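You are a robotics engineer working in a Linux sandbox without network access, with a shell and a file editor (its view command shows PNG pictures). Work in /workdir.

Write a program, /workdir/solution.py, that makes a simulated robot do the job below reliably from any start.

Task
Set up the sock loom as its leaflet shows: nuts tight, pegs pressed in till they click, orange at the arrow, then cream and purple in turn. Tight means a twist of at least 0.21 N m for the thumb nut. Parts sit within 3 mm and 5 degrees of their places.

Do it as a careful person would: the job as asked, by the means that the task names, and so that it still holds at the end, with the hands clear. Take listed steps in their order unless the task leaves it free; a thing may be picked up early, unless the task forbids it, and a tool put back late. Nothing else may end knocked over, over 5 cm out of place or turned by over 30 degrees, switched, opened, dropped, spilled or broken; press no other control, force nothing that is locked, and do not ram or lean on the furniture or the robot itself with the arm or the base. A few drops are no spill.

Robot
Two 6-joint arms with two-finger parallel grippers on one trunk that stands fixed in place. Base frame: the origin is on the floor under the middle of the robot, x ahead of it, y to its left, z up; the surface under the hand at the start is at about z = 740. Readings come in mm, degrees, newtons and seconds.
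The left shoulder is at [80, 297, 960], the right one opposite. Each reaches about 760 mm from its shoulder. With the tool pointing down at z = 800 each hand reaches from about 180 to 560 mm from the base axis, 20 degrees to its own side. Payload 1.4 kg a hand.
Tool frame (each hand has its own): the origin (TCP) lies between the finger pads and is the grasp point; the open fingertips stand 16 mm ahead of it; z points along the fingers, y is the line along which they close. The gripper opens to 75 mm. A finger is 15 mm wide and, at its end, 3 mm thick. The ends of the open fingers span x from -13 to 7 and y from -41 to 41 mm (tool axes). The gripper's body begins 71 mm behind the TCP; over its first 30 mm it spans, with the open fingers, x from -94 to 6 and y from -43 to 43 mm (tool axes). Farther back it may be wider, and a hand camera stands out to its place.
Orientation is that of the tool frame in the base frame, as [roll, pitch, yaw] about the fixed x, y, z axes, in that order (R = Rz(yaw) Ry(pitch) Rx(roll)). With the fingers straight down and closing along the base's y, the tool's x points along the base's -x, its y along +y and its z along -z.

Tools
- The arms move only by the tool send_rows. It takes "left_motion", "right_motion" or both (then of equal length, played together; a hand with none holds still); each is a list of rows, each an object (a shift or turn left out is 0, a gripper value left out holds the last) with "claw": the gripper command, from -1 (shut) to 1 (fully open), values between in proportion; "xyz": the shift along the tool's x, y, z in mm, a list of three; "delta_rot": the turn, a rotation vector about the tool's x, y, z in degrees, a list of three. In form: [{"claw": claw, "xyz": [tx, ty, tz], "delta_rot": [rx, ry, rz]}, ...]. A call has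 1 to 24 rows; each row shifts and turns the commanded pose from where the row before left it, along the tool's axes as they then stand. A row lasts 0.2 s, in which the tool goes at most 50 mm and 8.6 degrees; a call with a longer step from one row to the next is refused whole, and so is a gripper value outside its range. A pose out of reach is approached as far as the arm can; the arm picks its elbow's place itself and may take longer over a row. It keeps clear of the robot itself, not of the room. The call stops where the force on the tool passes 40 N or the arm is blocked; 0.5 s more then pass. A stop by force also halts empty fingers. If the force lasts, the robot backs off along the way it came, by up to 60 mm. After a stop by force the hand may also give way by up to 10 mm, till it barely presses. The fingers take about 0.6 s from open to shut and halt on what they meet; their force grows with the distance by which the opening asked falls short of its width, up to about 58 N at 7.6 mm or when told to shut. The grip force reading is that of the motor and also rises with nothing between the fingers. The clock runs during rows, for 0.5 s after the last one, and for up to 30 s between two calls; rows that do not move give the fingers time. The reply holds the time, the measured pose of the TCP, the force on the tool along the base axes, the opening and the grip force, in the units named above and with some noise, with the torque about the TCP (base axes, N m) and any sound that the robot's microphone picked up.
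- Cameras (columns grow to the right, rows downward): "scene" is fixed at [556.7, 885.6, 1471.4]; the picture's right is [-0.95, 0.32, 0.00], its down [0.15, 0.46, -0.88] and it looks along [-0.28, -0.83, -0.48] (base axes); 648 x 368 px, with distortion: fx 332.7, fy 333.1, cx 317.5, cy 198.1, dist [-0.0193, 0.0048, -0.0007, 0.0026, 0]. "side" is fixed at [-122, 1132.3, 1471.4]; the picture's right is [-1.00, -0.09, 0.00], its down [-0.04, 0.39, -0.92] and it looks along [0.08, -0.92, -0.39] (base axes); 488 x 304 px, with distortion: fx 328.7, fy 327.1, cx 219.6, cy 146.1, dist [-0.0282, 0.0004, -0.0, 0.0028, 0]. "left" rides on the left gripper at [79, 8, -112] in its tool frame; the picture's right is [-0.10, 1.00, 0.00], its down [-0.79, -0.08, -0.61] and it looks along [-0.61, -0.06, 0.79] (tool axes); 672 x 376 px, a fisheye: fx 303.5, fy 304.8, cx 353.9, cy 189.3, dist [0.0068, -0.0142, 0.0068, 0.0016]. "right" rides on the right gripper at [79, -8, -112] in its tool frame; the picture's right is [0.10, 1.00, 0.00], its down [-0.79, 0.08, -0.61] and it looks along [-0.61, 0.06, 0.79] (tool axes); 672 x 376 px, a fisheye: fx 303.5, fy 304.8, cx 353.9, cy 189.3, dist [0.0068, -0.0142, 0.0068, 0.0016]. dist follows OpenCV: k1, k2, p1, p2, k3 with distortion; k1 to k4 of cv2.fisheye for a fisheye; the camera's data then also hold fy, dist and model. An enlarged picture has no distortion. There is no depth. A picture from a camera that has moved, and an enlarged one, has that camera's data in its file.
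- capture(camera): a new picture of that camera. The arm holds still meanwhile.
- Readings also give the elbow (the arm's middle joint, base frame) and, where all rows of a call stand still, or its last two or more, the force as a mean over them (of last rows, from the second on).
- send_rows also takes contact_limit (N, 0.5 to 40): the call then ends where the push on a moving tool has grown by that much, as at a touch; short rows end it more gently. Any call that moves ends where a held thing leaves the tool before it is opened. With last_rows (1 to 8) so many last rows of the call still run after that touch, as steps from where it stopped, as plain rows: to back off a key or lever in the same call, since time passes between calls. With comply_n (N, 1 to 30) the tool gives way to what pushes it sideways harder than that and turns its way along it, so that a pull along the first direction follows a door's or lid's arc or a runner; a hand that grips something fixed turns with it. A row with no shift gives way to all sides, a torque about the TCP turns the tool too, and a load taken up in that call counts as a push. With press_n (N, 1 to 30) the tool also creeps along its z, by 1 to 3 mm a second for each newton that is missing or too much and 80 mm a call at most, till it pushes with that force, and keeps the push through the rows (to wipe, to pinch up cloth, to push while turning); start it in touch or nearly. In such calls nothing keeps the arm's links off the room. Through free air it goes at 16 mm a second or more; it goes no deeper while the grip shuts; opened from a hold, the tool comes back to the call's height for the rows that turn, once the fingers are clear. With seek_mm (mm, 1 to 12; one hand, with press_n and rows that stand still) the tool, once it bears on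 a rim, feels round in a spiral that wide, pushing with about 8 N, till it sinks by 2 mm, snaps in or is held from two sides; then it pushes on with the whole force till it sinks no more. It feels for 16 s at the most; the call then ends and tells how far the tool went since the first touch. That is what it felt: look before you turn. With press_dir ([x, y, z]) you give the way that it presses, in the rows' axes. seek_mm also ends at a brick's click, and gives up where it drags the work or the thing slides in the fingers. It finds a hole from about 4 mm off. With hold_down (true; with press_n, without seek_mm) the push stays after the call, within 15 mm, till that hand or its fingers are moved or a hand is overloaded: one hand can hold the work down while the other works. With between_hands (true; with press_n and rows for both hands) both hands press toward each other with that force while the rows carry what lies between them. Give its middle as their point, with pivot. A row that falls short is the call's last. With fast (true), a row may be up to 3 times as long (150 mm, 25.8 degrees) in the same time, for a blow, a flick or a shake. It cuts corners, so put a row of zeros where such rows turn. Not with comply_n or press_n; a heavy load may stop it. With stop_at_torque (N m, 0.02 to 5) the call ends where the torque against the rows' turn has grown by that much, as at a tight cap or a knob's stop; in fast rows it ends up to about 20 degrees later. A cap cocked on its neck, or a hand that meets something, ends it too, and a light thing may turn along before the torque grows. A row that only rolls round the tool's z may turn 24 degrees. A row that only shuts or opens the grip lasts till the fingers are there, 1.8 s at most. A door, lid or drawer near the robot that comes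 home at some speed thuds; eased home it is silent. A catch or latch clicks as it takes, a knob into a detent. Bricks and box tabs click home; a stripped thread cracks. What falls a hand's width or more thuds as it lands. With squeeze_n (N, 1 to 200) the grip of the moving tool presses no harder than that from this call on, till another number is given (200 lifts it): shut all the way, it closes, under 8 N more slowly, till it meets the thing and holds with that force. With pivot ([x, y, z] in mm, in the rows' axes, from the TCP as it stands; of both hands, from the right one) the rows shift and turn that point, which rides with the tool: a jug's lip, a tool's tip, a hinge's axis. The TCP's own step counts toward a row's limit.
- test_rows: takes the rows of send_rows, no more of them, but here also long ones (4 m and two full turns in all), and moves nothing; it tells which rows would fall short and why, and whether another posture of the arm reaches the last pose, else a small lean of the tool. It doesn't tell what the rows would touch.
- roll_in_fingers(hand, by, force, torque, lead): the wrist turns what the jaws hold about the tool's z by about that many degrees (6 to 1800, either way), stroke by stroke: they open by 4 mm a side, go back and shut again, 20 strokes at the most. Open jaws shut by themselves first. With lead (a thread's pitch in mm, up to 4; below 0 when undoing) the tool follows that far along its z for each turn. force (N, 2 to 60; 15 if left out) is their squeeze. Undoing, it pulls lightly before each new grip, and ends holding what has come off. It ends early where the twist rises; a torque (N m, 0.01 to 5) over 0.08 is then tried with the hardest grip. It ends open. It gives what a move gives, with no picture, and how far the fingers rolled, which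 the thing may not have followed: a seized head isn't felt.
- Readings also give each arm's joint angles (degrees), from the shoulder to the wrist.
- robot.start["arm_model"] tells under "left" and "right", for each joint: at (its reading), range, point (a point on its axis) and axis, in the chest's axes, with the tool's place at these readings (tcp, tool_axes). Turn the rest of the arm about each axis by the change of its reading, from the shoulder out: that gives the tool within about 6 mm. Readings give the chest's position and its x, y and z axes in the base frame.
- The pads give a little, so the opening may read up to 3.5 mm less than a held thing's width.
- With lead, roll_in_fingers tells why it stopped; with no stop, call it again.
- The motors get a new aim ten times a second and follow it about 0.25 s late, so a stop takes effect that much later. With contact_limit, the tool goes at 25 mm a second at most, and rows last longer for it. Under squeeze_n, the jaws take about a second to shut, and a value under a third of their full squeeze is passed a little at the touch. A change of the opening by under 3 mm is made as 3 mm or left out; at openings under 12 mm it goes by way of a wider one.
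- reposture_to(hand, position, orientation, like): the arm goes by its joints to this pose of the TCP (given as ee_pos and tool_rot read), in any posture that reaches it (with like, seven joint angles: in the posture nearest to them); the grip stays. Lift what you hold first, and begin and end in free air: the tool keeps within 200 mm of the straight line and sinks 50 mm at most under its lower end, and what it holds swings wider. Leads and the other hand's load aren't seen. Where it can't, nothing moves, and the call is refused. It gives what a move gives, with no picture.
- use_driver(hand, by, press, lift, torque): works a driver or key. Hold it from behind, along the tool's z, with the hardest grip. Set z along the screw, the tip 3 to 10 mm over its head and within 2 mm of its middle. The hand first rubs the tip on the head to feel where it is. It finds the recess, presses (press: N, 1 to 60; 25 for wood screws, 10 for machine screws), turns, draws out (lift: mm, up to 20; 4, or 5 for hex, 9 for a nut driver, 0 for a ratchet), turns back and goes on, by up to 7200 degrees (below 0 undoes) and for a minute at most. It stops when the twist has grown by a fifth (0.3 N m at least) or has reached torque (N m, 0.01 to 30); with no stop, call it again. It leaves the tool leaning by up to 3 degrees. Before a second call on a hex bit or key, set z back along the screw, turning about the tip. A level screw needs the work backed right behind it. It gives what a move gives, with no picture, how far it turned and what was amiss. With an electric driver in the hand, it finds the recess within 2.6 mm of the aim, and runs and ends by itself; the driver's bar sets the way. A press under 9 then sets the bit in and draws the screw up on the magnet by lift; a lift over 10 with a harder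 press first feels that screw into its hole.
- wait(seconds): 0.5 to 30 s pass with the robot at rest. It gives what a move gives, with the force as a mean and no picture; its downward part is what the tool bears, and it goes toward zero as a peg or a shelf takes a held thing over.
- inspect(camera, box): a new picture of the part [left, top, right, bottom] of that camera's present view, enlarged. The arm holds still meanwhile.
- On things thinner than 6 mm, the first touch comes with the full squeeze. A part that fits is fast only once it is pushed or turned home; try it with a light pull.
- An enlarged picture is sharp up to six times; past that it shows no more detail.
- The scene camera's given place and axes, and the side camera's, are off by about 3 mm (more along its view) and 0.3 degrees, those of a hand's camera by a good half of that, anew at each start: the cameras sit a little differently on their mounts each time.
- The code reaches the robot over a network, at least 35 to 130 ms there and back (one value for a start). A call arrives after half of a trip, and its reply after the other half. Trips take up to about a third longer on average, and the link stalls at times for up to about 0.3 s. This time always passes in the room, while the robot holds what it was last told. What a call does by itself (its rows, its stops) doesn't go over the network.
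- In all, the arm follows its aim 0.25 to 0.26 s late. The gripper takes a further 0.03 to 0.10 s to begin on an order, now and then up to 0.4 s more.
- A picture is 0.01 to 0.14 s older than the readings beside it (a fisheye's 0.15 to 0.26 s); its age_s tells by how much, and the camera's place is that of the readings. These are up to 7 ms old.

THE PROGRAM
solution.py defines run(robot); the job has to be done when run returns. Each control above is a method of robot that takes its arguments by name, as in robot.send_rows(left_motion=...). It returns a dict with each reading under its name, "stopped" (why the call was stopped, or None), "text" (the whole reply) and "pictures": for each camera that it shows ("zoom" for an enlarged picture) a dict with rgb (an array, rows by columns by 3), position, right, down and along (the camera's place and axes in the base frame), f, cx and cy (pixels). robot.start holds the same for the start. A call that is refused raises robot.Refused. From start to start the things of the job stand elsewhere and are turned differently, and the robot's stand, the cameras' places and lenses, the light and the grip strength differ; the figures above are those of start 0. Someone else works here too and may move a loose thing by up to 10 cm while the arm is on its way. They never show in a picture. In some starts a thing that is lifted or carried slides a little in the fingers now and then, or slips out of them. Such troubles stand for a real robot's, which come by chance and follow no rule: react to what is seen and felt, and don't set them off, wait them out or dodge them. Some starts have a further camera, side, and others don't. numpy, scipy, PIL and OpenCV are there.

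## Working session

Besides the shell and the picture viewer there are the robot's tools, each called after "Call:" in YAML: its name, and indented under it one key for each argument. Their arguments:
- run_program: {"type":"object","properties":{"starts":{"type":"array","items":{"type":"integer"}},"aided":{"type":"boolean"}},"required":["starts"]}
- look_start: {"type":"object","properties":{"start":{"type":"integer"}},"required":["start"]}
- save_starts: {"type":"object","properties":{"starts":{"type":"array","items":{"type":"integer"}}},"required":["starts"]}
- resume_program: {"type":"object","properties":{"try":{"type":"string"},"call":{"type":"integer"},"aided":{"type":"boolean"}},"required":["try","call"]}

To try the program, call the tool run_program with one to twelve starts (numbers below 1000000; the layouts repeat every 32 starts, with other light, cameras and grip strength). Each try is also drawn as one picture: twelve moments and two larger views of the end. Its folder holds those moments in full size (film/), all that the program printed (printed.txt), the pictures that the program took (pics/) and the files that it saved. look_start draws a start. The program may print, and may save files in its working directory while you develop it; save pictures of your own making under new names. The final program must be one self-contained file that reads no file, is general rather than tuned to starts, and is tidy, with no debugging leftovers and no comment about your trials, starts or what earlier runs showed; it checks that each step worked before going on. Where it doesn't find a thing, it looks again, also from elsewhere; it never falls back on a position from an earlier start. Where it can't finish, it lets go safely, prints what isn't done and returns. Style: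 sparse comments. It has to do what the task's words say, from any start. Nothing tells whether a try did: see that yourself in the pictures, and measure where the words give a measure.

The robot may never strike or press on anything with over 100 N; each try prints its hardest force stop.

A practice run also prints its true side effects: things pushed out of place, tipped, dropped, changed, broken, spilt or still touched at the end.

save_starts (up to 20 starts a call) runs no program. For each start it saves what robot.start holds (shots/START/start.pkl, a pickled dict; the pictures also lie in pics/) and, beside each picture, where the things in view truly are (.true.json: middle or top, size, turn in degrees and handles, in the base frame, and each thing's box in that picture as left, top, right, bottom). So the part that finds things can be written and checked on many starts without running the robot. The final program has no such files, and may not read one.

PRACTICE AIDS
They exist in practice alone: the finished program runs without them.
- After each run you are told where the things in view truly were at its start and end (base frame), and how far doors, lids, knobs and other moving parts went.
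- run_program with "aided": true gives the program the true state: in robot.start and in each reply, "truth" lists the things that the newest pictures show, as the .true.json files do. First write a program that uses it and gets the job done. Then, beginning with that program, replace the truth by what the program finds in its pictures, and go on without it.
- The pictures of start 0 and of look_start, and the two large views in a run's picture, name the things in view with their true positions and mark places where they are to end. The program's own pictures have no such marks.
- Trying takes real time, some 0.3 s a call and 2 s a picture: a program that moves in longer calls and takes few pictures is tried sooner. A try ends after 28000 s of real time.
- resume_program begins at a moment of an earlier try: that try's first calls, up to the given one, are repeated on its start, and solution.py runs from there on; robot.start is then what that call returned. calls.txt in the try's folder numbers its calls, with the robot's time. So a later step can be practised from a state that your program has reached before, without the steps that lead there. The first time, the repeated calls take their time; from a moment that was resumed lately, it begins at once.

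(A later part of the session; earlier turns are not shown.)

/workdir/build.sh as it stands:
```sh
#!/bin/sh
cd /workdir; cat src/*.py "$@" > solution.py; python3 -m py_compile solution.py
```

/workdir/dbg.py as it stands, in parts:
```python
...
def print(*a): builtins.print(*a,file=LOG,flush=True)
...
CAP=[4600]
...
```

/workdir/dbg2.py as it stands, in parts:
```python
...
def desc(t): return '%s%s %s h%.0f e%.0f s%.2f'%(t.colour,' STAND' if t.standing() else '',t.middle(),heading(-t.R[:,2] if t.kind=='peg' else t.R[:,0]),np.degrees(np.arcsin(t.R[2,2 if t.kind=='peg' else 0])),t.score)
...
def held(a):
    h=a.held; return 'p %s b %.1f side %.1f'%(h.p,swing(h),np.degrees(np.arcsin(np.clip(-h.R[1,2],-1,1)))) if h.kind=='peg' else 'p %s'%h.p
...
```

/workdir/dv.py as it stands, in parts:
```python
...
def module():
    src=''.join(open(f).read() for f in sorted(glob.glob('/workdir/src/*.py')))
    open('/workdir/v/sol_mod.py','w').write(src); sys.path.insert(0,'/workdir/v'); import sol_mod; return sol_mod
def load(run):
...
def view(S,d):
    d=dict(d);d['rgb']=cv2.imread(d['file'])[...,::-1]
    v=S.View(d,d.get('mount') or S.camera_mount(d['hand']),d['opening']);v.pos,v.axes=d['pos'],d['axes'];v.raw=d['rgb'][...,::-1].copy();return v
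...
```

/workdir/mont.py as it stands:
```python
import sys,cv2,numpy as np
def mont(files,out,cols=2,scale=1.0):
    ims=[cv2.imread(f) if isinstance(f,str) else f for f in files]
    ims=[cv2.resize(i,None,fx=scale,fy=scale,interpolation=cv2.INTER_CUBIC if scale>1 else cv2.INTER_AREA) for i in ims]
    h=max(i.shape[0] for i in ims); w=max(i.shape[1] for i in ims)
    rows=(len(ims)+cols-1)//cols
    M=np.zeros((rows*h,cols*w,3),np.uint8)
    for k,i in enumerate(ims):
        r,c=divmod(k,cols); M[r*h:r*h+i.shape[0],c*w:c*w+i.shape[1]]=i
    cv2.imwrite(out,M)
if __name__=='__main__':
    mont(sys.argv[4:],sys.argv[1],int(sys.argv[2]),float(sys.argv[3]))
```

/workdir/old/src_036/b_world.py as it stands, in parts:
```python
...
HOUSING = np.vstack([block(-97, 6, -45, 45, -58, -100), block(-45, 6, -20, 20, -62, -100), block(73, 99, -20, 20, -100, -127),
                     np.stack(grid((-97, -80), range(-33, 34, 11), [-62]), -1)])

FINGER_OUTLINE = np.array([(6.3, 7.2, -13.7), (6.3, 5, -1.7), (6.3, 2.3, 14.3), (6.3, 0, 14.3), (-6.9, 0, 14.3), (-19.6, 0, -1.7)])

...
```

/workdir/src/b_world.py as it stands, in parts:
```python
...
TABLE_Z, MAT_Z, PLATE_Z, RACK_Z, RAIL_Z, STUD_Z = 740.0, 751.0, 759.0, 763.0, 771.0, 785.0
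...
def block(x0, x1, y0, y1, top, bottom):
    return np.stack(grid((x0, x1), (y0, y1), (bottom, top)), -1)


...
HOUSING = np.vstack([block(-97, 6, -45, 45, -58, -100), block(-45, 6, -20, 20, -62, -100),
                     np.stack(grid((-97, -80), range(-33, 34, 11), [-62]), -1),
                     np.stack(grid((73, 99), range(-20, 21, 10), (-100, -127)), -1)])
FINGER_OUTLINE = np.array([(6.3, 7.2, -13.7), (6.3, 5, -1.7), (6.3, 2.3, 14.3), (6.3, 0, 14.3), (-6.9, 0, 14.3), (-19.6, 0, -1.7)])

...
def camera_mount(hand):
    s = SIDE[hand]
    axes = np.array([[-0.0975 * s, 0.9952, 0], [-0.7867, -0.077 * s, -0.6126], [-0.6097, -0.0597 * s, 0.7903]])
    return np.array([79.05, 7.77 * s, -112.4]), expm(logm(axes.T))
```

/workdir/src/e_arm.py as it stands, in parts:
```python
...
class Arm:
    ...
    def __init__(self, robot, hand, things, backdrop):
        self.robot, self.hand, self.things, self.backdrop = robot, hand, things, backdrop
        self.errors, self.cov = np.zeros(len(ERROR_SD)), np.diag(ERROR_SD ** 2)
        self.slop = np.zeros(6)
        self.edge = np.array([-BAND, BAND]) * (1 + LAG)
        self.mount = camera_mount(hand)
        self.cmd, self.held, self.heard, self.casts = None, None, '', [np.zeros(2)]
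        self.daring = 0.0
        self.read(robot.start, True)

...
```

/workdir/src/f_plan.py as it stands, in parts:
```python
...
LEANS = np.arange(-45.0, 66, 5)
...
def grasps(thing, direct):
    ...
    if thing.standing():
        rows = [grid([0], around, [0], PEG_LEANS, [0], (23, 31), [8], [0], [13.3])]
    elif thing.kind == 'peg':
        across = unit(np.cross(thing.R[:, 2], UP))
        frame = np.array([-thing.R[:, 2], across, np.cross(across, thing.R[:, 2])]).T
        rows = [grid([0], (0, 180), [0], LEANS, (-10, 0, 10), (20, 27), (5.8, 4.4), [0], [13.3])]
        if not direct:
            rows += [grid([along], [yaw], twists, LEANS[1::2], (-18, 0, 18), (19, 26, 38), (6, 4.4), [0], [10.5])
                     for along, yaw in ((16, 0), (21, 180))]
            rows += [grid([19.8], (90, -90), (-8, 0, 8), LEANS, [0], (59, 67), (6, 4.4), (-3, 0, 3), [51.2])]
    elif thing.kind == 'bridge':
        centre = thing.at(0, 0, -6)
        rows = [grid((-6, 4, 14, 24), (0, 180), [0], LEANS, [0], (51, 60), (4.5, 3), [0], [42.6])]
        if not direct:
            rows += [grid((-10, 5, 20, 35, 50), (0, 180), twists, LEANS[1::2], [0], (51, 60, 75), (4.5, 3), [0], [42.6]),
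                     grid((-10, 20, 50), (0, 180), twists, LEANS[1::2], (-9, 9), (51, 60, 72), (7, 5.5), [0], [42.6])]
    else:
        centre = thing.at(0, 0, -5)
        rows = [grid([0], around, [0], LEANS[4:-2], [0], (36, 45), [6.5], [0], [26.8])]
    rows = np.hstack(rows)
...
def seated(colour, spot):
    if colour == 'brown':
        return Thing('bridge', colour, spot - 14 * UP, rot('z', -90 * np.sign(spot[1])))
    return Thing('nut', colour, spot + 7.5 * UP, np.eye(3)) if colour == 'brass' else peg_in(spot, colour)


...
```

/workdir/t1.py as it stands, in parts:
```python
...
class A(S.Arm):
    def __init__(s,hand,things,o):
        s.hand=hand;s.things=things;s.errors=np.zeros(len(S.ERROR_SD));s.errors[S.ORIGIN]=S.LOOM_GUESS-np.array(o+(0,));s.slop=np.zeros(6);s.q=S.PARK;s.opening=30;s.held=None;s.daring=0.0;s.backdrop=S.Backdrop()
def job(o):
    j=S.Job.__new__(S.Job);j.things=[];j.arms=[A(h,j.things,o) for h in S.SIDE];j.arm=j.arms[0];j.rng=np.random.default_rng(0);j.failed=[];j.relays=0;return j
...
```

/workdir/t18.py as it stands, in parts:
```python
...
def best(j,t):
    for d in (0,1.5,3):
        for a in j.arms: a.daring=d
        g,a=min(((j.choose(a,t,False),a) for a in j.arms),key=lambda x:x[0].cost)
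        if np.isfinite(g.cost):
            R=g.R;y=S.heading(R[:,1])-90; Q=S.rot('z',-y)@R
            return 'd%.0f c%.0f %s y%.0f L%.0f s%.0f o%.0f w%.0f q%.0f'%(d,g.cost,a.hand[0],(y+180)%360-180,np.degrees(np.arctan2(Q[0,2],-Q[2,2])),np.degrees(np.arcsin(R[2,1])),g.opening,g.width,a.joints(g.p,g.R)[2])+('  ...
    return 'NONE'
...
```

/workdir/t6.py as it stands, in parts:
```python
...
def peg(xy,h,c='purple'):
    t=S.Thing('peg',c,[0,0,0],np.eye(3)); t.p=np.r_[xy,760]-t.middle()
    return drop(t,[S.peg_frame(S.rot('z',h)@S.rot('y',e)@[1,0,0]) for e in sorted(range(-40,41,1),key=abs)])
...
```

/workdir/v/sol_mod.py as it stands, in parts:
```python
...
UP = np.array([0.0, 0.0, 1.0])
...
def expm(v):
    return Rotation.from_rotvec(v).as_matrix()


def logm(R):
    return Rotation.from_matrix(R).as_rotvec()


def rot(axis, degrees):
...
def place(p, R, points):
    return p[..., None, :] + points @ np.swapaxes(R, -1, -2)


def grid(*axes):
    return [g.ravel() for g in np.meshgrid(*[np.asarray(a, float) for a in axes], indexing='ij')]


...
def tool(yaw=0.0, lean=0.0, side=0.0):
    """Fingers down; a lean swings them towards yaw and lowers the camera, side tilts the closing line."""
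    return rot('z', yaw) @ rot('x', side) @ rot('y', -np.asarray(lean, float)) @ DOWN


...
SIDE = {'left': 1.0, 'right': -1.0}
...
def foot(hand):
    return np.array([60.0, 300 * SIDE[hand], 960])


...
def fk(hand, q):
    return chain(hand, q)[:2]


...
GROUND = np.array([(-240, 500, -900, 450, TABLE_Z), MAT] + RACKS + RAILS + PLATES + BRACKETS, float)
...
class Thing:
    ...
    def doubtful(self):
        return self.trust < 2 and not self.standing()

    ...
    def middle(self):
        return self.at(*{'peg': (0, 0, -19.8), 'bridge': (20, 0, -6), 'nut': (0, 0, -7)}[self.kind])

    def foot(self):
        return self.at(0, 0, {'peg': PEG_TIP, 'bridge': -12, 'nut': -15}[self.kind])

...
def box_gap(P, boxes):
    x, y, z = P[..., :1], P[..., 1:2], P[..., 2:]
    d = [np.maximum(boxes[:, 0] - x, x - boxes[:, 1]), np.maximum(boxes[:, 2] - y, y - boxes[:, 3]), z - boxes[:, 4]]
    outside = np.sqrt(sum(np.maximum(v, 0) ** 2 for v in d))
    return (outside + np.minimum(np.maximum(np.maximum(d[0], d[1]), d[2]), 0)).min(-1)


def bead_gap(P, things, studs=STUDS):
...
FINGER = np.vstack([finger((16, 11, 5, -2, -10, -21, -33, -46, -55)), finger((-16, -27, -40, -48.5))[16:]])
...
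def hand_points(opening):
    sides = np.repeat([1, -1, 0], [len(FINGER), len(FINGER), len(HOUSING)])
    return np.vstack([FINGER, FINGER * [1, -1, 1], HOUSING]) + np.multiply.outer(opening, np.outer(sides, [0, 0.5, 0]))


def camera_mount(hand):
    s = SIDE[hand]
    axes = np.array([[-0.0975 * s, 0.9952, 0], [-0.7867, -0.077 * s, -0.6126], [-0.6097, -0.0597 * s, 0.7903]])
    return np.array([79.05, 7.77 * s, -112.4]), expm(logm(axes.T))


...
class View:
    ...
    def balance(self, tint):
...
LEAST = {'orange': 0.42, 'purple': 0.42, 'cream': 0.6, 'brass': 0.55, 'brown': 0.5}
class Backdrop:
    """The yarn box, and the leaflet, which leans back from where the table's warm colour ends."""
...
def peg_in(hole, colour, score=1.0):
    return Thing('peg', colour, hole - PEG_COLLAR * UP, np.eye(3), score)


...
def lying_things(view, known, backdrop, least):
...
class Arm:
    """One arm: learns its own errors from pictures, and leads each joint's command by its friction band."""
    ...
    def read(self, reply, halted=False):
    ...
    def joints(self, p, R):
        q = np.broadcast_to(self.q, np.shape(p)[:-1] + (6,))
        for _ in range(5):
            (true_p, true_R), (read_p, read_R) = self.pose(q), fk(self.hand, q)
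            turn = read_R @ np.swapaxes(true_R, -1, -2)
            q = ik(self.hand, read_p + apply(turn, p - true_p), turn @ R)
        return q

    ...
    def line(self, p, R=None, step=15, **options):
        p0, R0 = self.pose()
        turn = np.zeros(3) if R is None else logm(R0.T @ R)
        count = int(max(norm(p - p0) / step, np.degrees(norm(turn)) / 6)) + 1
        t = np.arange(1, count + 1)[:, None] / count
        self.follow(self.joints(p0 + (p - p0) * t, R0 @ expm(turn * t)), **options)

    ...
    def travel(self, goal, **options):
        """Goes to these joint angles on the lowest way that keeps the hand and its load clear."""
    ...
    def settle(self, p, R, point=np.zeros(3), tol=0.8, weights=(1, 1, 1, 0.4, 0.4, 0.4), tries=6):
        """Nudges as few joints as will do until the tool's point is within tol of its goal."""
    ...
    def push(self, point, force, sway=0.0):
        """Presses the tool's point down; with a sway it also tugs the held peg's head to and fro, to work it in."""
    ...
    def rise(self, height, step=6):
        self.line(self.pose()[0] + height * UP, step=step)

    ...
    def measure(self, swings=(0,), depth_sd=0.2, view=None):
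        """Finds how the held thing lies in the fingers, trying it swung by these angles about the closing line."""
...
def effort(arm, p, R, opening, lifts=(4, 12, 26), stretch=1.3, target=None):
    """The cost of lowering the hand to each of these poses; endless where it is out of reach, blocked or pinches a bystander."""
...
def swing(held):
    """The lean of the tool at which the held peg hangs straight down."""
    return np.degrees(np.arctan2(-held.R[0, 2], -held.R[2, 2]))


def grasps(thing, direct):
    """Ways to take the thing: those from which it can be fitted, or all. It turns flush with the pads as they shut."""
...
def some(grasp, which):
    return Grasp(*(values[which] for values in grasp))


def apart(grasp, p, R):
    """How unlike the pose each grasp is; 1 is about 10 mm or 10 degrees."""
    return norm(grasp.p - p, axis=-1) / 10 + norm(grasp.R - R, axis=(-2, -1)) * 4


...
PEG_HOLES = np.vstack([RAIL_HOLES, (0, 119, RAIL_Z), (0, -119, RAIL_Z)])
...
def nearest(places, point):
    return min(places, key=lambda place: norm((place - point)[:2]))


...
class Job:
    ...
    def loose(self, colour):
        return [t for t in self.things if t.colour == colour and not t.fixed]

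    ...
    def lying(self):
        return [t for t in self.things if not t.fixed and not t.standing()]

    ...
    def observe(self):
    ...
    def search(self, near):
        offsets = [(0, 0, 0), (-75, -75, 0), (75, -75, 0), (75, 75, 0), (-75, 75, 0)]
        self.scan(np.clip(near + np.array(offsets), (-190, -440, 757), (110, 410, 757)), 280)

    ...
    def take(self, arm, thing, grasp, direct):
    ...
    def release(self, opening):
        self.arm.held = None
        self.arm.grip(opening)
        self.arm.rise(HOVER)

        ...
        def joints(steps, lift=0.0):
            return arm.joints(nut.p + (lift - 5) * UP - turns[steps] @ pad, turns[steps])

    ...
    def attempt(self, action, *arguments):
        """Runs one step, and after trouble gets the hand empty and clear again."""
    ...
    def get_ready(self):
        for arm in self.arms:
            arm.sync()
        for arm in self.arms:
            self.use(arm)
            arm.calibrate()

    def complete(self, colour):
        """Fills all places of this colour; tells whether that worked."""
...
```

```bash
cd /workdir && cat > t37.py <<'E'
# stalls: which part of the hand is nearest to something?
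import dv,numpy as np,glob,re,pickle
S=dv.module()
from sol_mod import *
np.set_printoptions(precision=1,suppress=True,linewidth=170)
def exact(P,things):
    g=np.minimum(box_gap(P,GROUND),bead_gap(P,[t for t in things if t.kind=='peg' and t.colour]))
    for t in things:
        L=(P-t.p)@t.R
        if t.kind=='nut': d=np.c_[norm(L[:,:2],axis=1)-13.85,L[:,2]]
        elif t.kind=='bridge': d=np.c_[np.abs(L[:,0]-20)-46,np.abs(L[:,1])-21.5,L[:,2]]
        else: continue
        g=np.minimum(g,norm(d.clip(0),axis=1)+d.max(1).clip(None,0))
    return g
cube=np.stack(grid(*[np.linspace(-11,11,7)]*3),-1)
for f in sorted(glob.glob('runs/03[346]_*/log.txt')):
    run=f.split('/')[1]; V=None; L=open(f).read().split('\n')
    for i,l in enumerate(L):
        if 'do not get down' not in l: continue
        m=re.search(r'\[(.*)\] w ([\d.]+) v(\d+)',L[i+1]); p=np.array(m.group(1).split(),float); n=int(m.group(3))-1
        if run=='036_start25' and n>200: continue
        V=V or dv.load(run); d=V[n]; R=d['tool'][1]; s=SIDE[d['hand']]
        things=[Thing(k,c,P,Q,sc) for k,c,P,Q,sc in d['things']]
        c=np.array([84,8*s,-115.]); w=float(m.group(2)); H=hand_points(w)
        gs=[exact(place(p,R,X),things).min() for X in (H[:2*len(FINGER)],H[2*len(FINGER):-20],c+cube@camera_mount(d['hand'])[1].T,c+cube,H[-20:])]
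        print(run[:3],run[9:],n,'holes',d['holes'],'finger %.1f housing %.1f | diamond %.1f aligned %.1f box %.1f'%tuple(gs),L[i-1][5:110].split('open')[0])
E
python3 t37.py
```

```text
033 41 50 holes 0 finger 0.8 housing 29.1 | diamond 9.1 aligned 6.2 box 1.3 CARRY right brown [ 94.8 -55.  756.1] h86 e-1 s0.96 yaw 52 lean 48 side -7 
033 41 55 holes 0 finger 0.6 housing 31.6 | diamond 8.5 aligned 5.3 box -1.3 CARRY right brown [ 94.7 -55.1 756.1] h87 e-0 s0.95 yaw 52 lean 48 side -7 
033 41 62 holes 0 finger 0.5 housing 31.9 | diamond 2.8 aligned 3.5 box 0.8 CARRY right brown [ 94.9 -54.9 756.2] h87 e-1 s0.92 yaw 52 lean 48 side -8 
033 41 67 holes 0 finger 0.5 housing 29.0 | diamond 8.2 aligned 6.4 box 3.1 CARRY right brown [ 94.8 -54.6 755.6] h87 e-1 s0.88 yaw 52 lean 49 side -8 
033 41 71 holes 0 finger 0.7 housing 32.7 | diamond -2.4 aligned -3.1 box 0.9 CARRY right brown [ 95.1 -54.9 755.5] h86 e-1 s0.94 yaw 52 lean 48 side -7 
033 41 76 holes 3 finger 0.0 housing 29.8 | diamond 8.2 aligned 6.4 box 3.3 CARRY right brown [ 94.8 -55.  755.9] h87 e-0 s0.89 yaw 52 lean 49 side -8 
033 41 80 holes 0 finger 1.7 housing 28.8 | diamond 12.8 aligned 8.9 box 3.8 CARRY right brown [ 95.  -54.7 755.8] h86 e-2 s0.90 yaw 67 lean 48 side -9 
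033 41 97 holes 3 finger -0.1 housing 29.7 | diamond 7.9 aligned 5.9 box 2.7 CARRY right brown [ 94.8 -55.  755.9] h87 e-0 s0.88 yaw 52 lean 49 side -7 
033 41 102 holes 0 finger 5.2 housing 38.8 | diamond -0.3 aligned -1.6 box 0.9 CARRY right brown [ 95.1 -54.6 755.7] h87 e-1 s0.87 yaw 52 lean 48 side -8 
033 41 107 holes 0 finger 2.4 housing 35.9 | diamond 18.4 aligned 17.4 box 6.7 CARRY right brown [ 95.1 -54.7 755.9] h86 e-1 s0.93 yaw 52 lean 48 side -7 
033 5 56 holes 0 finger 11.9 housing 40.0 | diamond 0.8 aligned 6.4 box 6.7 CARRY right cream [ 161.2 -269.5  746.8] h84 e-1 s0.54 yaw 2 lean 40 side 1 
033 73 32 holes 0 finger 2.0 housing 32.6 | diamond 12.3 aligned 8.1 box 3.6 CARRY right brown [ 94.5 -55.4 756.7] h87 e0 s0.87 yaw 52 lean 49 side -7 
033 73 37 holes 3 finger 1.6 housing 34.0 | diamond -2.1 aligned -2.8 box -1.1 CARRY right brown [ 95.7 -55.  756.2] h87 e-1 s0.90 yaw 53 lean 48 side -7 
033 73 41 holes 0 finger 0.5 housing 28.4 | diamond 4.9 aligned 8.2 box 2.5 CARRY right brown [ 95.5 -55.  755.8] h87 e-0 s0.85 yaw 53 lean 49 side -7 
033 73 45 holes 0 finger 1.7 housing 33.6 | diamond 19.4 aligned 17.5 box 5.0 CARRY right brown [ 95.7 -54.9 755.8] h87 e-1 s0.84 yaw 52 lean 48 side -8 
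033 9 50 holes 0 finger 2.5 housing 35.9 | diamond 17.9 aligned 16.9 box 6.3 CARRY right brown [ 94.4 -54.9 756.1] h87 e-1 s0.84 yaw 52 lean 48 side -8 
033 9 56 holes 0 finger 2.3 housing 34.2 | diamond 12.4 aligned 9.2 box -0.1 CARRY right brown [ 94.5 -55.  756.2] h87 e-0 s0.93 yaw 52 lean 48 side -6 
033 9 68 holes 0 finger 1.4 housing 32.7 | diamond -0.5 aligned -1.2 box 0.6 CARRY right brown [ 94.8 -54.6 756.3] h87 e-1 s0.95 yaw 52 lean 48 side -7 
033 9 78 holes 0 finger -0.1 housing 31.3 | diamond 9.8 aligned 6.6 box 0.7 CARRY right brown [ 94.9 -54.3 756.3] h87 e-1 s0.81 yaw 52 lean 49 side -1 
033 9 100 holes 0 finger 3.8 housing 39.5 | diamond 2.0 aligned -1.3 box -2.1 CARRY right brown [ 95.4 -54.4 755.8] h86 e-2 s0.89 yaw 52 lean 48 side -9 
034 103 116 holes 3 finger 2.4 housing 40.0 | diamond 40.0 aligned 40.0 box 40.0  PICK right cream STAND [-145. -275.  779.] h-180 e90 s0.67 yaw -120 lean 10 side 0 
034 103 166 holes 4 finger 1.1 housing 40.0 | diamond 39.0 aligned 38.1 box 29.8  PICK right cream [  61.7 -229.8  757.6] h37 e-0 s0.80 yaw 37 lean 36 side -10 
034 133 25 holes 0 finger -4.9 housing 40.0 | diamond 40.0 aligned 40.0 box 40.0 PICK right brown [-131.1 -148.2  760.2] h90 e0 s0.93 yaw 90 lean 15 side 9 
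034 133 130 holes 5 finger 0.2 housing 40.0 | diamond 40.0 aligned 40.0 box 40.0  CARRY left purple [-123.7  358.3  757.4] h155 e-0 s0.72 yaw -25 lean 20 side -0 
034 133 262 holes 0 finger 1.0 housing 40.0 | diamond 40.0 aligned 40.0 box 40.0  PICK right cream [-172.2  -16.7  757.9] h-88 e-1 s0.89 yaw 92 lean -6 side -0 
034 64 78 holes 5 finger 0.8 housing 40.0 | diamond 40.0 aligned 40.0 box 40.0  PICK left purple [-100.4  359.8  757.5] h166 e-0 s0.77 yaw -14 lean -5 side -10 
034 64 130 holes 0 finger 4.9 housing 11.4 | diamond 40.0 aligned 40.0 box 40.0  PICK right cream [ -91.9 -172.3  757.4] h-139 e0 s0.81 yaw 41 lean -5 side 0 
034 64 201 holes 0 finger 1.8 housing 17.1 | diamond 40.0 aligned 40.0 box 40.0  PICK right cream [-97.  -22.6 757.8] h109 e-1 s0.85 yaw -71 lean -16 side -0 
036 17 44 holes 4 finger -3.0 housing 40.0 | diamond 40.0 aligned 40.0 box 40.0 PICK right brown [-106.4 -206.8  760. ] h-111 e-1 s0.88 yaw 69 lean 12 side 4 
036 17 99 holes 3 finger -0.6 housing 40.0 | diamond 40.0 aligned 40.0 box 40.0  PICK left purple [-183.5  319.5  757.2] h-103 e1 s0.73 yaw 77 lean -29 side 0 
036 19 180 holes 5 finger 1.7 housing 40.0 | diamond 37.0 aligned 34.8 box 29.2  PICK right cream [  -9.6 -363.9  757.9] h-34 e-1 s0.84 yaw -34 lean 37 side 10 
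036 21 42 holes 0 finger 1.7 housing 36.4 | diamond 29.9 aligned 27.8 box 22.2 PICK left brown [-144.9  164.3  756.3] h-87 e1 s0.93 yaw -87 lean 41 side -0 
036 23 44 holes 3 finger 0.4 housing 40.0 | diamond 40.0 aligned 40.0 box 40.0 PICK left orange [-24.4 352.4 758.3] h-179 e5 s0.79 yaw -0 lean 0 side -10 
036 25 183 holes 0 finger 4.9 housing 40.0 | diamond -0.1 aligned -1.5 box -2.0  CARRY right cream [ 161.2 -178.5  746.8] h-91 e-1 s0.79 yaw -1 lean 40 side -1 
```

```bash
cd /workdir && grep -l "029\|030_\|035_" t*.py; ls runs/029* runs/030* runs/035* | head -40; cat x21.py | head -50; ls x*.py
```

```text
t27.py
runs/029_start6:
calls.txt
film
film.png
log.txt
pics
printed.txt
solution.py

runs/030_start6:
calls.txt
film
film.png
log.txt
pics
printed.txt
solution.py

runs/035_start11:
calls.txt
film
film.png
log.txt
pics
printed.txt
probe.pkl
solution.py

runs/035_start6:
calls.txt
film
film.png
log.txt
pics
printed.txt
probe.pkl
solution.py
def run(robot):
    job=Job(robot); rng=np.random.default_rng(int(abs(robot.start['left_ee_pos'][0])*10)); out=[]
    for arm in job.arms:
        arm.sync(); h=arm.hand
        arm.follow([np.array([10.,-10,130,60,90,0])]); arm.sync()
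        n=0
        while n<260:
            q=rng.uniform((-50,-45,115,0,60,-110),(75,10,170,0,120,110)); q[3]=180-q[1]-q[2]+rng.uniform(-35,30)
            if arm.margin(q)<3: continue
            p,R=fk(h,q); P=place(p,R,hand_points(75.)); d=norm(P[:,:2]-foot(h)[:2],axis=1).min()
            if arm.leeway(q[None],75.)[0]<3 or not 20<d<130 or not 765<p[2]<950: continue
            rows,_=to_rows(*arm.aim,(p[None],R[None])); n+=1
            try: t=robot.test_rows(**{h+'_motion':rows})['text']
            except robot.Refused as e: t='REFUSED '+str(e)
            out.append((h,q,t))
    pickle.dump(out,open('probe.pkl','wb'))
    arm=job.arms[1]
    def say(tag): print(tag,arm.motor,'cmd',arm.cmd,'aim',arm.aim[0],'is',fk('right',arm.motor)[0])
    def rep(q):
        p,R=fk('right',q)
        try: r=robot.reposture_to(hand='right',position=p.tolist(),orientation=Rotation.from_matrix(R).as_euler('xyz',degrees=True).tolist()); arm.cmd,arm.aim=q,(p,R); arm.read(r); return True
        except robot.Refused as e: print('refused',e); return False
    for k in range(2):
        a=np.array([10,-14,148,40,80,-86.]); arm.follow([np.array([10.,-10,130,60,90,-86]),a]); say('start')
        try: arm.follow([np.array([13,-14,150,42,110,98.])])
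        except Trouble as e: print('T',e)
        say('after')
        if k==0:
            for t in (0,0.1,0.3,0.6,1):
                if rep(arm.motor+t*(a-arm.motor)): say('rep %g'%t); break
        else:
            for _ in range(2):
                r=robot.send_rows(right_motion=[{}]*3); arm.read(r); say('zero')
            print(robot.test_rows(right_motion=[{}])['text'])
x10.py
x11.py
x12.py
x13.py
x14.py
x20.py
x21.py
x7.py
x8.py
x9.py
xc.py
xl.py
```

```bash
cd /workdir && git status 2>/dev/null | head -1; grep -n "hand_points\|HOUSING" src/*.py; grep -n "def jacobian\|def push\|range(12)\|0.91, 0.82" src/*.py
```

```text
src/b_world.py:143:HOUSING = np.vstack([block(-97, 6, -45, 45, -58, -100), block(-45, 6, -20, 20, -62, -100),
src/b_world.py:149:def hand_points(opening):
src/b_world.py:150:    sides = np.repeat([1, -1, 0], [len(FINGER), len(FINGER), len(HOUSING)])
src/b_world.py:151:    return np.vstack([FINGER, FINGER * [1, -1, 1], HOUSING]) + np.multiply.outer(opening, np.outer(sides, [0, 0.5, 0]))
src/e_arm.py:70:        P = place(p, R, hand_points(self.opening if opening is None else opening))
src/e_arm.py:78:        P = place(p[near], R[near], hand_points(np.broadcast_to(opening, len(q))[near]))
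src/f_plan.py:222:    lift = np.maximum(MAT_Z + 0.3 - (P[..., 2] - spheres[:, 3]).min(1), MAT_Z + 0.8 - place(p, R, hand_points(opening))[..., 2].min(1))
src/e_arm.py:175:    def jacobian(self, point):
src/e_arm.py:211:    def push(self, point, force, sway=0.0):
src/e_arm.py:239:            misfit = [np.abs(sample(new, before.project(P - z * UP)) - sample(old, before.project(P))).sum() for z in range(12)]
src/g_job.py:313:        swings, sure, least = (range(-45, 91, 15), 0.91, 0.82) if arm.held.kind == 'peg' else ((-14, 0, 14), 0.85, CLEAR_FIT)
src/g_job.py:375:        for attempt in range(12):
```

```bash
cd /workdir && python3 - <<'E'
def sub(f,a,b):
    s=open(f).read(); assert s.count(a)==1,(f,a,s.count(a)); open(f,'w').write(s.replace(a,b))
sub('src/b_world.py',"""                     np.stack(grid((-97, -80), range(-33, 34, 11), [-62]), -1),
                     np.stack(grid((73, 99), range(-20, 21, 10), (-100, -127)), -1)])
""","""                     np.stack(grid((-97, -80), range(-33, 34, 11), [-62]), -1)])
CAMERA_ROOM = block(73, 99, -20, 20, -100, -127)
""")
sub('src/b_world.py',"""def hand_points(opening):
    sides = np.repeat([1, -1, 0], [len(FINGER), len(FINGER), len(HOUSING)])
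    return np.vstack([FINGER, FINGER * [1, -1, 1], HOUSING]) +""","""def hand_points(opening, camera=CAMERA_ROOM):
    sides = np.repeat([1, -1, 0], [len(FINGER), len(FINGER), len(HOUSING) + len(camera)])
    return np.vstack([FINGER, FINGER * [1, -1, 1], HOUSING, camera]) +""")
sub('src/b_world.py',"""expm(logm(axes.T))
""","""expm(logm(axes.T))


def camera_shell(hand):
    cube = np.stack(grid(*[(-13, 0, 13)] * 3), -1)
    return place(np.array([84, 8 * SIDE[hand], -115.0]), camera_mount(hand)[1], cube[cube.any(1)])
""")
sub('src/e_arm.py',"self.mount = camera_mount(hand)\n","self.mount, self.shell = camera_mount(hand), camera_shell(hand)\n")
sub('src/e_arm.py',"hand_points(self.opening if opening is None else opening))","hand_points(self.opening if opening is None else opening, self.shell))")
sub('src/f_plan.py',"""    lift = np.maximum(MAT_Z + 0.3 - (P[..., 2] - spheres[:, 3]).min(1), MAT_Z + 0.8 - place(p, R, hand_points(opening))[..., 2].min(1))
""","""    lowest = place(p, R, hand_points(opening, arm.shell))[..., 2].min(1)
    lift = np.maximum(MAT_Z + 0.3 - (P[..., 2] - spheres[:, 3]).min(1), MAT_Z + 0.8 - lowest)
""")
sub('t1.py',"s.backdrop=S.Backdrop()","s.backdrop=S.Backdrop();s.shell=S.camera_shell(hand)")
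E
cat > t38.py <<'E'
from t18 import *
def fitted(j,pegs=14):
    T=[S.seated(c,s) for c in ('brown','brass') for s in S.STUDS]+[S.peg_in(p,'cream') for p in S.PEG_HOLES[:pegs]]
    for t in T:
        t.fixed=True
        if t.kind=='nut': t.p[2]=786
    return T
for o in ((440,-90),(540,-140)):
  for x,y,h in ((161,-178,90),(167,-178,90),(164,-200,80),(164,-150,100),(165,-225,90),(161,-269,84),(165,-300,90),(170,178,90)):
    j=job(o); u=peg((x,y),h); j.things[:]=[u]+fitted(j)
    for a in j.arms: a.backdrop.foot=186.
    print(o,(x,y,h),best(j,u),flush=True)
E
time python3 t38.py & timeout 280 python3 t18.py b | head -16; wait
```

```text
(440, -90) (161, -178, 90) d2 c19 r y8 L45 s-1 o59 w51 q101
(590, -40) (94, -55, 87) d0 c32 r y52 L50 s0 o75 w43 q37 al29
(590, -40) (94, -55, 110) NONE
(590, -40) (100, -130, 90) d0 c18 r y55 L50 s-9 o72 w43 q59 al-34
(590, -40) (105, -130, 70) d0 c10 r y50 L50 s-9 o72 w43 q66 al-35
(590, -40) (113, -160, 113) d0 c25 r y-32 L40 s9 o72 w43 q39 al33
(590, -40) (110, 60, 90) d0 c28 l y-55 L50 s9 o72 w43 q36 al34
(590, -40) (110, 120, 80) NONE
(590, -40) (100, 0, 90) d2 c33 r y55 L50 s-9 o72 w43 q49 al-34
(590, -140) (94, -55, 87) d0 c25 r y67 L50 s-9 o60 w43 q43 al28
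(590, -140) (94, -55, 110) d0 c22 r y-35 L40 s9 o72 w43 q45 al-27
(590, -140) (100, -130, 90) d0 c20 r y55 L50 s-9 o72 w43 q51 al-34
(590, -140) (105, -130, 70) d0 c11 r y50 L50 s-9 o72 w43 q62 al-35
(590, -140) (113, -160, 113) d0 c16 r y-47 L50 s9 o60 w43 q54 al4
(590, -140) (110, 60, 90) d2 c33 r y55 L50 s-9 o72 w43 q48 al-34
(590, -140) (110, 120, 80) d0 c24 r y45 L50 s-9 o72 w43 q49 al-34
(590, -140) (100, 0, 90) d0 c25 r y55 L40 s-9 o72 w43 q40 al-33
(440, -90) (167, -178, 90) d3 c31 r y0 L40 s-1 o67 w51 q94
(440, -90) (164, -200, 80) d0 c12 r y-2 L45 s-1 o59 w51 q101
(440, -90) (164, -150, 100) d3 c31 r y2 L40 s-1 o59 w51 q94
(440, -90) (165, -225, 90) d0 c9 r y0 L50 s-1 o59 w51 q107
(440, -90) (161, -269, 84) d0 c5 r y2 L45 s-1 o59 w51 q100
(440, -90) (165, -300, 90) d0 c11 r y0 L45 s-1 o59 w51 q98
(440, -90) (170, 178, 90) d0 c2 l y-8 L40 s-1 o67 w51 q75
(540, -140) (161, -178, 90) d2 c21 r y8 L45 s-1 o59 w51 q61
(540, -140) (167, -178, 90) d3 c38 r y0 L40 s-1 o67 w51 q47
(540, -140) (164, -200, 80) d0 c15 r y-2 L45 s-1 o59 w51 q60
(540, -140) (164, -150, 100) d3 c37 r y2 L40 s-1 o59 w51 q50
(540, -140) (165, -225, 90) d0 c10 r y0 L50 s-1 o59 w51 q68
(540, -140) (161, -269, 84) d0 c10 r y2 L45 s-1 o59 w51 q55
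(540, -140) (165, -300, 90) d0 c17 r y0 L45 s-1 o59 w51 q50
(540, -140) (170, 178, 90) NONETraceback (most recent call last):
  File "/workdir/t18.py", line 16, in <module>
    print(o,(x,y,h),best(j,u),flush=True)
    ~~~~~^^^^^^^^^^^^^^^^^^^^^^^^^^^^^^^^
BrokenPipeError: [Errno 32] Broken pipe
Exception ignored on flushing sys.stdout:
BrokenPipeError: [Errno 32] Broken pipe

real	0m6.127s
user	0m8.541s
sys	0m0.423s
```

Call:
look_start:
  start: 9

```text
time_s: 0.0
left_ee_pos: [282.6, 277.3, 967.3]
left_tool_rot: [-179.8, 0.2, 179.6]
left_ft_force: [-0.9, -0.3, 0.0]
left_torque: [0.0, -0.02, 0.0]
left_width: 74.9
left_grasp_force: 0.1
left_joint angles: [4.8, -1.1, 0.0, 108.5, 72.3, 89.9, 4.4]
left_elbow: [75.1, 299.0, 1223.8]
right_ee_pos: [303.5, -386.3, 988.0]
right_tool_rot: [179.8, -1.2, 179.2]
right_ft_force: [0.0, 0.7, 0.3]
right_torque: [-0.01, 0.05, -0.04]
right_width: 74.9
right_grasp_force: 0.1
right_joint angles: [-16.8, 7.3, 0.0, 95.2, 78.8, 90.1, -15.9]
right_elbow: [111.0, -315.0, 1222.1]
chest position: [-0.0, 0.0, 960.2]
chest axes: [[1.0, 0.0, 0.0], [0.0, 1.0, 0.0], [0.0, 0.0, 1.0]]
pictures: runs/037_start9/pics/000_scene.png, runs/037_start9/pics/000_right.png, runs/037_start9/pics/000_left.png, runs/037_start9/pics/000_side.png
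```

```bash
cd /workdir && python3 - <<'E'
def sub(f,a,b):
    s=open(f).read(); assert s.count(a)==1,(f,a,s.count(a)); open(f,'w').write(s.replace(a,b))
sub('src/f_plan.py',"""                     for along, yaw in ((16, 0), (21, 180))]
""","""                     for along, yaw in ((16, 0), (21, 180))]
            rows += [grid([along], [yaw], [0], LEANS[1::2], (-36, -27, 27, 36), (17, 21), (6, 4.4), [0], [10.5])
                     for along, yaw in ((16, 0), (21, 180))]
""")
E
sed -i 's/(165,-300,90),(170,178,90))/(165,-300,90),(170,-300,90),(170,178,90))/' t38.py; python3 t38.py; grep -n -B3 -A3 "left the tool" runs/036_start25/log.txt | cut -c1-160 | head -40
```

```text
(440, -90) (161, -178, 90) d0 c21 r y-89 L14 s36 o17 w10 q103
(440, -90) (167, -178, 90) d3 c31 r y0 L40 s-1 o67 w51 q94
(440, -90) (164, -200, 80) d0 c12 r y-2 L45 s-1 o59 w51 q101
(440, -90) (164, -150, 100) d2 c27 r y-79 L26 s36 o17 w10 q102
(440, -90) (165, -225, 90) d0 c9 r y0 L50 s-1 o59 w51 q107
(440, -90) (161, -269, 84) d0 c5 r y2 L45 s-1 o59 w51 q100
(440, -90) (165, -300, 90) d0 c11 r y0 L45 s-1 o59 w51 q98
(440, -90) (170, -300, 90) NONE
(440, -90) (170, 178, 90) d0 c2 l y-8 L40 s-1 o67 w51 q75
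(540, -140) (161, -178, 90) d0 c23 r y-89 L14 s36 o17 w10 q64
(540, -140) (167, -178, 90) d3 c38 r y0 L40 s-1 o67 w51 q47
(540, -140) (164, -200, 80) d0 c15 r y-2 L45 s-1 o59 w51 q60
(540, -140) (164, -150, 100) d2 c29 r y-79 L26 s36 o17 w10 q66
(540, -140) (165, -225, 90) d0 c10 r y0 L50 s-1 o59 w51 q68
(540, -140) (161, -269, 84) d0 c10 r y2 L45 s-1 o59 w51 q55
(540, -140) (165, -300, 90) d0 c17 r y0 L45 s-1 o59 w51 q50
(540, -140) (170, -300, 90) NONE
(540, -140) (170, 178, 90) d0 c23 l y-89 L47 s36 o21 w10 q42
197-   press F 16 depth 10.6 SNAP ()
198-t1993 PICK right cream [ 151.6 -198.4  751.2] h-48 e19 s0.77 yaw -52 lean 26 side 9 open 27 w 13 cost 10.4 d0.7 head v160
199-   got w 13.5 p [ 0.6  0.3 13.7] b -45.0 side -0.0 
200:      ! t2017 stopped in row 6 (right hand): the held thing left the tool; the commanded pose is now the measured one
201:Trouble: stopped in row 6 (right hand): the held thing left the tool; the commanded pose is now the measured one
202-   recover t2018 [ 131.5 -182.3  797.5] w 0.0 v161 
203-t2033 CARRY right cream [  13.6 -241.9  757.9] h168 e-1 s0.90 yaw 86 lean 10 side 1 open 67 w 51 cost 0.7 d0.7  v164
204-   got w 51.3 p [ -0.9 -21.1  10.8] b -86.0 side 90.0 
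```

Call:
save_starts:
  starts: [19,23,51,57,25,48,233,265,297,99,166,56]

```text
shots/19: start.pkl, pics/000_scene.true.json, pics/000_right.true.json, pics/000_left.true.json, pics/000_side.true.json
shots/23: start.pkl, pics/000_scene.true.json, pics/000_right.true.json, pics/000_left.true.json, pics/000_side.true.json
shots/51: start.pkl, pics/000_scene.true.json, pics/000_right.true.json, pics/000_left.true.json, pics/000_side.true.json
shots/57: start.pkl, pics/000_scene.true.json, pics/000_right.true.json, pics/000_left.true.json, pics/000_side.true.json
shots/25: start.pkl, pics/000_scene.true.json, pics/000_right.true.json, pics/000_left.true.json, pics/000_side.true.json
shots/48: start.pkl, pics/000_scene.true.json, pics/000_right.true.json, pics/000_left.true.json, pics/000_side.true.json
shots/233: start.pkl, pics/000_scene.true.json, pics/000_right.true.json, pics/000_left.true.json, pics/000_side.true.json
shots/265: start.pkl, pics/000_scene.true.json, pics/000_right.true.json, pics/000_left.true.json, pics/000_side.true.json
shots/297: start.pkl, pics/000_scene.true.json, pics/000_right.true.json, pics/000_left.true.json, pics/000_side.true.json
shots/99: start.pkl, pics/000_scene.true.json, pics/000_right.true.json, pics/000_left.true.json, pics/000_side.true.json
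shots/166: start.pkl, pics/000_scene.true.json, pics/000_right.true.json, pics/000_left.true.json, pics/000_side.true.json
shots/56: start.pkl, pics/000_scene.true.json, pics/000_right.true.json, pics/000_left.true.json, pics/000_side.true.json
```

```bash
cd /workdir && cat x20.py | head -40
```

```text
# ---- experiment: hard things only
CAP[0]=1100
def fenced_in(t): return t.middle()[0]>122 or t.middle()[2]<750
def work(self):
    self.get_ready()
    for side in (-1,1): self.attempt(self.survey,side)
    print('foot',self.backdrop.foot,self.backdrop.slant,[desc(t) for t in self.lying() if fenced_in(t) or t.kind!='peg'])
    if self.arm.base()[0]<-450: self.complete('brown')
    for _ in range(12):
        todo=[t for t in self.lying() if fenced_in(t)]
        if not todo: break
        def step():
            for daring in (0,1.5,3):
                for arm in self.arms: arm.daring=daring
                way=self.plan(todo,False)
                if way: break
            else:
                self.forget(todo); raise Trouble('cannot take '+str([desc(t) for t in todo]))
            arm,thing,grasp,direct=way
            self.take(arm,thing,grasp,False); arm.rise(14,step=4); arm.rise(16); self.lay()
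        if not self.attempt(step): break
Job.work=work
```

```bash
cd /workdir && python3 - <<'E'
import pickle
M={}
for mode,starts in (('J',(19,23,51)),('G',(25,57,48)),('F',(233,265,297,99,166,56))):
    for s in starts: M[tuple(pickle.load(open(f'shots/{s}/start.pkl','rb'))['left_ee_pos'])]=mode
print(M)
open('x22.py','w').write('''# ---- experiment: J = jam pegs on purpose, G = drop pegs in the gutter by the nut, F = plain job
MODES=%r
CAP[0]=4300
_run=run
def run(robot):
    here=np.array(robot.start['left_ee_pos']); key=min(MODES,key=lambda k:norm(here-k)); mode=MODES[key]
    print('MODE',mode,norm(here-key)); rng=np.random.default_rng(5)
    if mode=='J':
        _strain,_press=Arm.strain,Job.press
        def strain(self,point,force):
            lead=_strain(self,point,force)
            if LAST.get('bias') is not None and np.ndim(force)==1 and force[2]<-3: lead=lead+_strain(self,self.held.p,LAST['bias'])
            return lead
        def press(self,hole,forces,sway=0.0):
            if not sway and tuple(nearest(PEG_HOLES,hole)) not in self.presses and rng.random()<0.7:
                a,f=rng.uniform(0,360),rng.uniform(1.5,3.2); LAST['bias']=rot('z',a)[:,0]*f; print('   bias %%.1f N at %%.0f'%%(f,a))
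            try: return _press(self,hole,forces,sway)
            finally: LAST['bias']=None
        Arm.strain,Job.press=strain,press
    if mode=='G':
        CAP[0]=3600
        def work(self):
            self.get_ready()
            for side in (-1,1): self.attempt(self.survey,side)
            self.complete('brown'); self.complete('brass')
            _loose=self.loose; self.fit_peg=self.lay
            def drop(spot):
                arm=self.arms[1]; best=[]
                for a in self.arms: a.daring=0
                for t in self.lying():
                    if t.kind=='peg' and t.middle()[0]<120 and not t.doubtful() or t.kind=='peg' and t.score>0.75 and t.middle()[0]<120:
                        g=grasps(t,False); g=some(g,g.width>50); g=some(g._replace(cost=g.cost+effort(arm,g.p,g.R,g.opening,target=t)),slice(None))
                        best.append((g.cost.min(),t,some(g,g.cost.argmin())))
                cost,t,g=min(best,key=lambda b:b[0]); LAST['colour']=t.colour
                choose=self.choose
                def only_wide(arm,thing,direct,like=None,limit=np.inf):
                    g=grasps(thing,False); g=some(g,g.width>50); c=g.cost+effort(arm,g.p,g.R,g.opening,target=thing)
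                    return some(g._replace(cost=c),(c+4*apart(g,like.p,like.R)).argmin())
                self.choose=only_wide
                try: self.take(arm,t,g,False)
                finally: self.choose=choose
                arm.rise(14,step=4); arm.rise(16)
                R=tool(0,38); p=spot-R@arm.held.middle()
                arm.travel(arm.joints(p+35*UP,R)); self.observe(); arm.line(p,R,step=3); arm.settle(p,R)
                self.release(66); self.search(spot)
            for k in range(12):
                spot=np.array([rng.uniform(156,161),rng.uniform(-195,-155),760.])
                self.loose=_loose; self.attempt(drop,spot)
                self.loose=lambda c:[t for t in _loose(c) if t.middle()[0]>141 and -300<t.middle()[1]<-100]
                print(T(),'DROPPED',spot,[desc(t) for t in self.loose(LAST['colour'])])
                for n in range(10):
                    if not self.loose(LAST['colour']):
                        self.attempt(self.search,spot)
                        if not self.loose(LAST['colour']): break
                    self.attempt(self.advance,LAST['colour'])
                print(T(),'GUTTER steps',n,'left',[desc(t) for t in self.loose(LAST['colour'])])
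                self.failed.clear()
                if self.loose(LAST['colour']): break
        Job.work=work
    _run(robot)
'''%M)
E
./build.sh dbg.py dbg2.py x22.py && cat > t39.py <<'E'
# exercise push/strain/measure/lying_things without the robot
import dv,numpy as np,pickle,time
S=dv.module()
from sol_mod import *
np.set_printoptions(precision=1,suppress=True,linewidth=170)
class Fake:
    start=pickle.load(open('shots/19/start.pkl','rb'))
    class Refused(Exception): pass
j=Job(Fake()); a=j.arms[1]
V=dv.load('036_start19'); d=V[196]
a.errors,a.q,a.motor,a.cmd,a.mount=d['errors'],d['q'],d['motor'],d['cmd'],d['mount']; k,c,p,R,s=d['held']; a.held=Thing(k,c,p,R)
def play(cmds,**k):
    print(np.shape(cmds),k); print((fk('right',np.array(cmds))[0]-fk('right',a.motor)[0])[:7])
a.play=play
for sway in (0,1.8,5): a.push(a.held.foot(),20,sway)
print(a.strain(a.held.foot(),UP)*20,a.strain(a.held.foot(),-0.6*np.array([1.,0,0])))
for run,n in (('036_start23',54),('036_start23',63),('036_start23',88),('036_start19',244),('036_start22',64),('036_start20',112)):
    d=dv.load(run)[n]; v=dv.view(S,d); v.balance(d['tint']); k,c,p,R,s=d['held']; a.held=Thing(k,c,p,R); a.mount=d['mount']; a.pose=lambda:d['tool']
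    t=time.time(); s=a.measure(range(-45,91,15),2.0,v); print(run,n,'%.2f'%s,a.held.p,'%.0f'%swing(a.held),'%.1fs'%(time.time()-t))
V=dv.load('036_start25'); b=Backdrop(); b.foot=178
least={c:0.8*LEAST[c] for c in LEAST}
for n in list(range(240,300,3)):
    d=V[n]
    if d['holes']<0: continue
    v=dv.view(S,d); v.balance(d['tint']); print(n,[(t.colour,t.middle().round().tolist(),round(t.score,2)) for t in lying_things(v,[],b,least) if t.kind=='peg'])
E
python3 t39.py
```

```text
{(287.1, 174.1, 993.4): 'J', (250.7, 307.6, 967.6): 'J', (331.3, 217.9, 967.3): 'J', (266.2, 295.1, 1020.8): 'G', (263.3, 296.4, 967.1): 'G', (341.9, 297.7, 968.4): 'G', (301.9, 256.8, 1031.4): 'F', (289.3, 273.0, 967.3): 'F', (305.5, 251.5, 968.1): 'F', (298.2, 146.2, 968.1): 'F', (288.8, 330.4, 1010.9): 'F', (297.3, 150.7, 967.6): 'F'}
(1, 6) {'rest': 2, 'slack': 40}
[[-67.6 -14.3 -87.3]]
(22, 6) {'rest': 2, 'slack': 40}
[[-67.6 -14.3 -87.3]
 [-43.5 -14.9 -79.5]
 [-43.5 -14.9 -79.5]
 [-90.   -7.1 -92. ]
 [-90.   -7.1 -92. ]
 [-50.  -27.1 -83. ]
 [-50.  -27.1 -83. ]]
(22, 6) {'rest': 2, 'slack': 40}
[[ -67.6  -14.3  -87.3]
 [ -14.7  -16.2  -66.5]
 [ -14.7  -16.2  -66.5]
 [-116.8   -1.3  -96.8]
 [-116.8   -1.3  -96.8]
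 [ -29.1  -40.1  -74. ]
 [ -29.1  -40.1  -74. ]]
[ 0.  -6.9 -3.8 -3.  -0.1  0. ] [ 0.   0.1  0.1  1.  -0.1  0. ]
036_start23 54 0.99 [-6.7 -0.   9.4] 38 0.5s
036_start23 63 0.96 [-7.6  0.  10.7] 39 0.6s
036_start23 88 0.94 [-8.2 -0.5 11.7] 106 0.5s
036_start19 244 0.98 [1.5 0.1 8.6] 21 0.6s
036_start22 64 0.87 [3.9 0.5 8. ] -28 0.5s
036_start20 112 0.86 [-3.6  0.3 14.4] -35 0.4s
240 [('purple', [-42.0, -27.0, 779.0], np.float64(0.58)), ('purple', [-38.0, -91.0, 780.0], np.float64(0.46))]
243 [('purple', [-41.0, -94.0, 782.0], np.float64(0.69)), ('purple', [-39.0, -30.0, 780.0], np.float64(0.51))]
246 [('purple', [-36.0, -32.0, 784.0], np.float64(0.44))]
249 [('purple', [-30.0, -29.0, 778.0], np.float64(0.38))]
252 []
255 []
258 []
261 [('purple', [49.0, 31.0, 770.0], np.float64(0.61)), ('purple', [48.0, 96.0, 770.0], np.float64(0.57)), ('purple', [-19.0, -35.0, 770.0], np.float64(0.56)), ('purple', [-17.0, 30.0, 769.0], np.float64(0.51))]
264 [('purple', [43.0, -92.0, 777.0], np.float64(0.62)), ('purple', [40.0, -25.0, 782.0], np.float64(0.54)), ('cream', [37.0, 4.0, 784.0], np.float64(0.49))]
267 [('cream', [167.0, -177.0, 747.0], np.float64(0.91))]
270 []
273 [('cream', [167.0, -178.0, 747.0], np.float64(0.65))]
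276 [('purple', [44.0, -92.0, 777.0], np.float64(0.61)), ('purple', [38.0, -27.0, 783.0], np.float64(0.5))]
279 [('purple', [-37.0, -95.0, 780.0], np.float64(0.53)), ('purple', [35.0, -29.0, 778.0], np.float64(0.52)), ('purple', [-37.0, -32.0, 782.0], np.float64(0.49)), ('purple', [31.0, -95.0, 778.0], np.float64(0.34))]
282 []
285 [('purple', [36.0, -104.0, 778.0], np.float64(0.56)), ('purple', [36.0, -41.0, 782.0], np.float64(0.51)), ('cream', [37.0, -73.0, 778.0], np.float64(0.51)), ('purple', [38.0, 13.0, 778.0], np.float64(0.47)), ('purple', [-31.0, 35.0, 778.0], np.float64(0.4)), ('orange', [-33.0, 108.0, 778.0], np.float64(0.35))]
288 []
291 [('purple', [41.0, -106.0, 778.0], np.float64(0.36))]
294 [('purple', [32.0, -88.0, 785.0], np.float64(0.4))]
297 []
```

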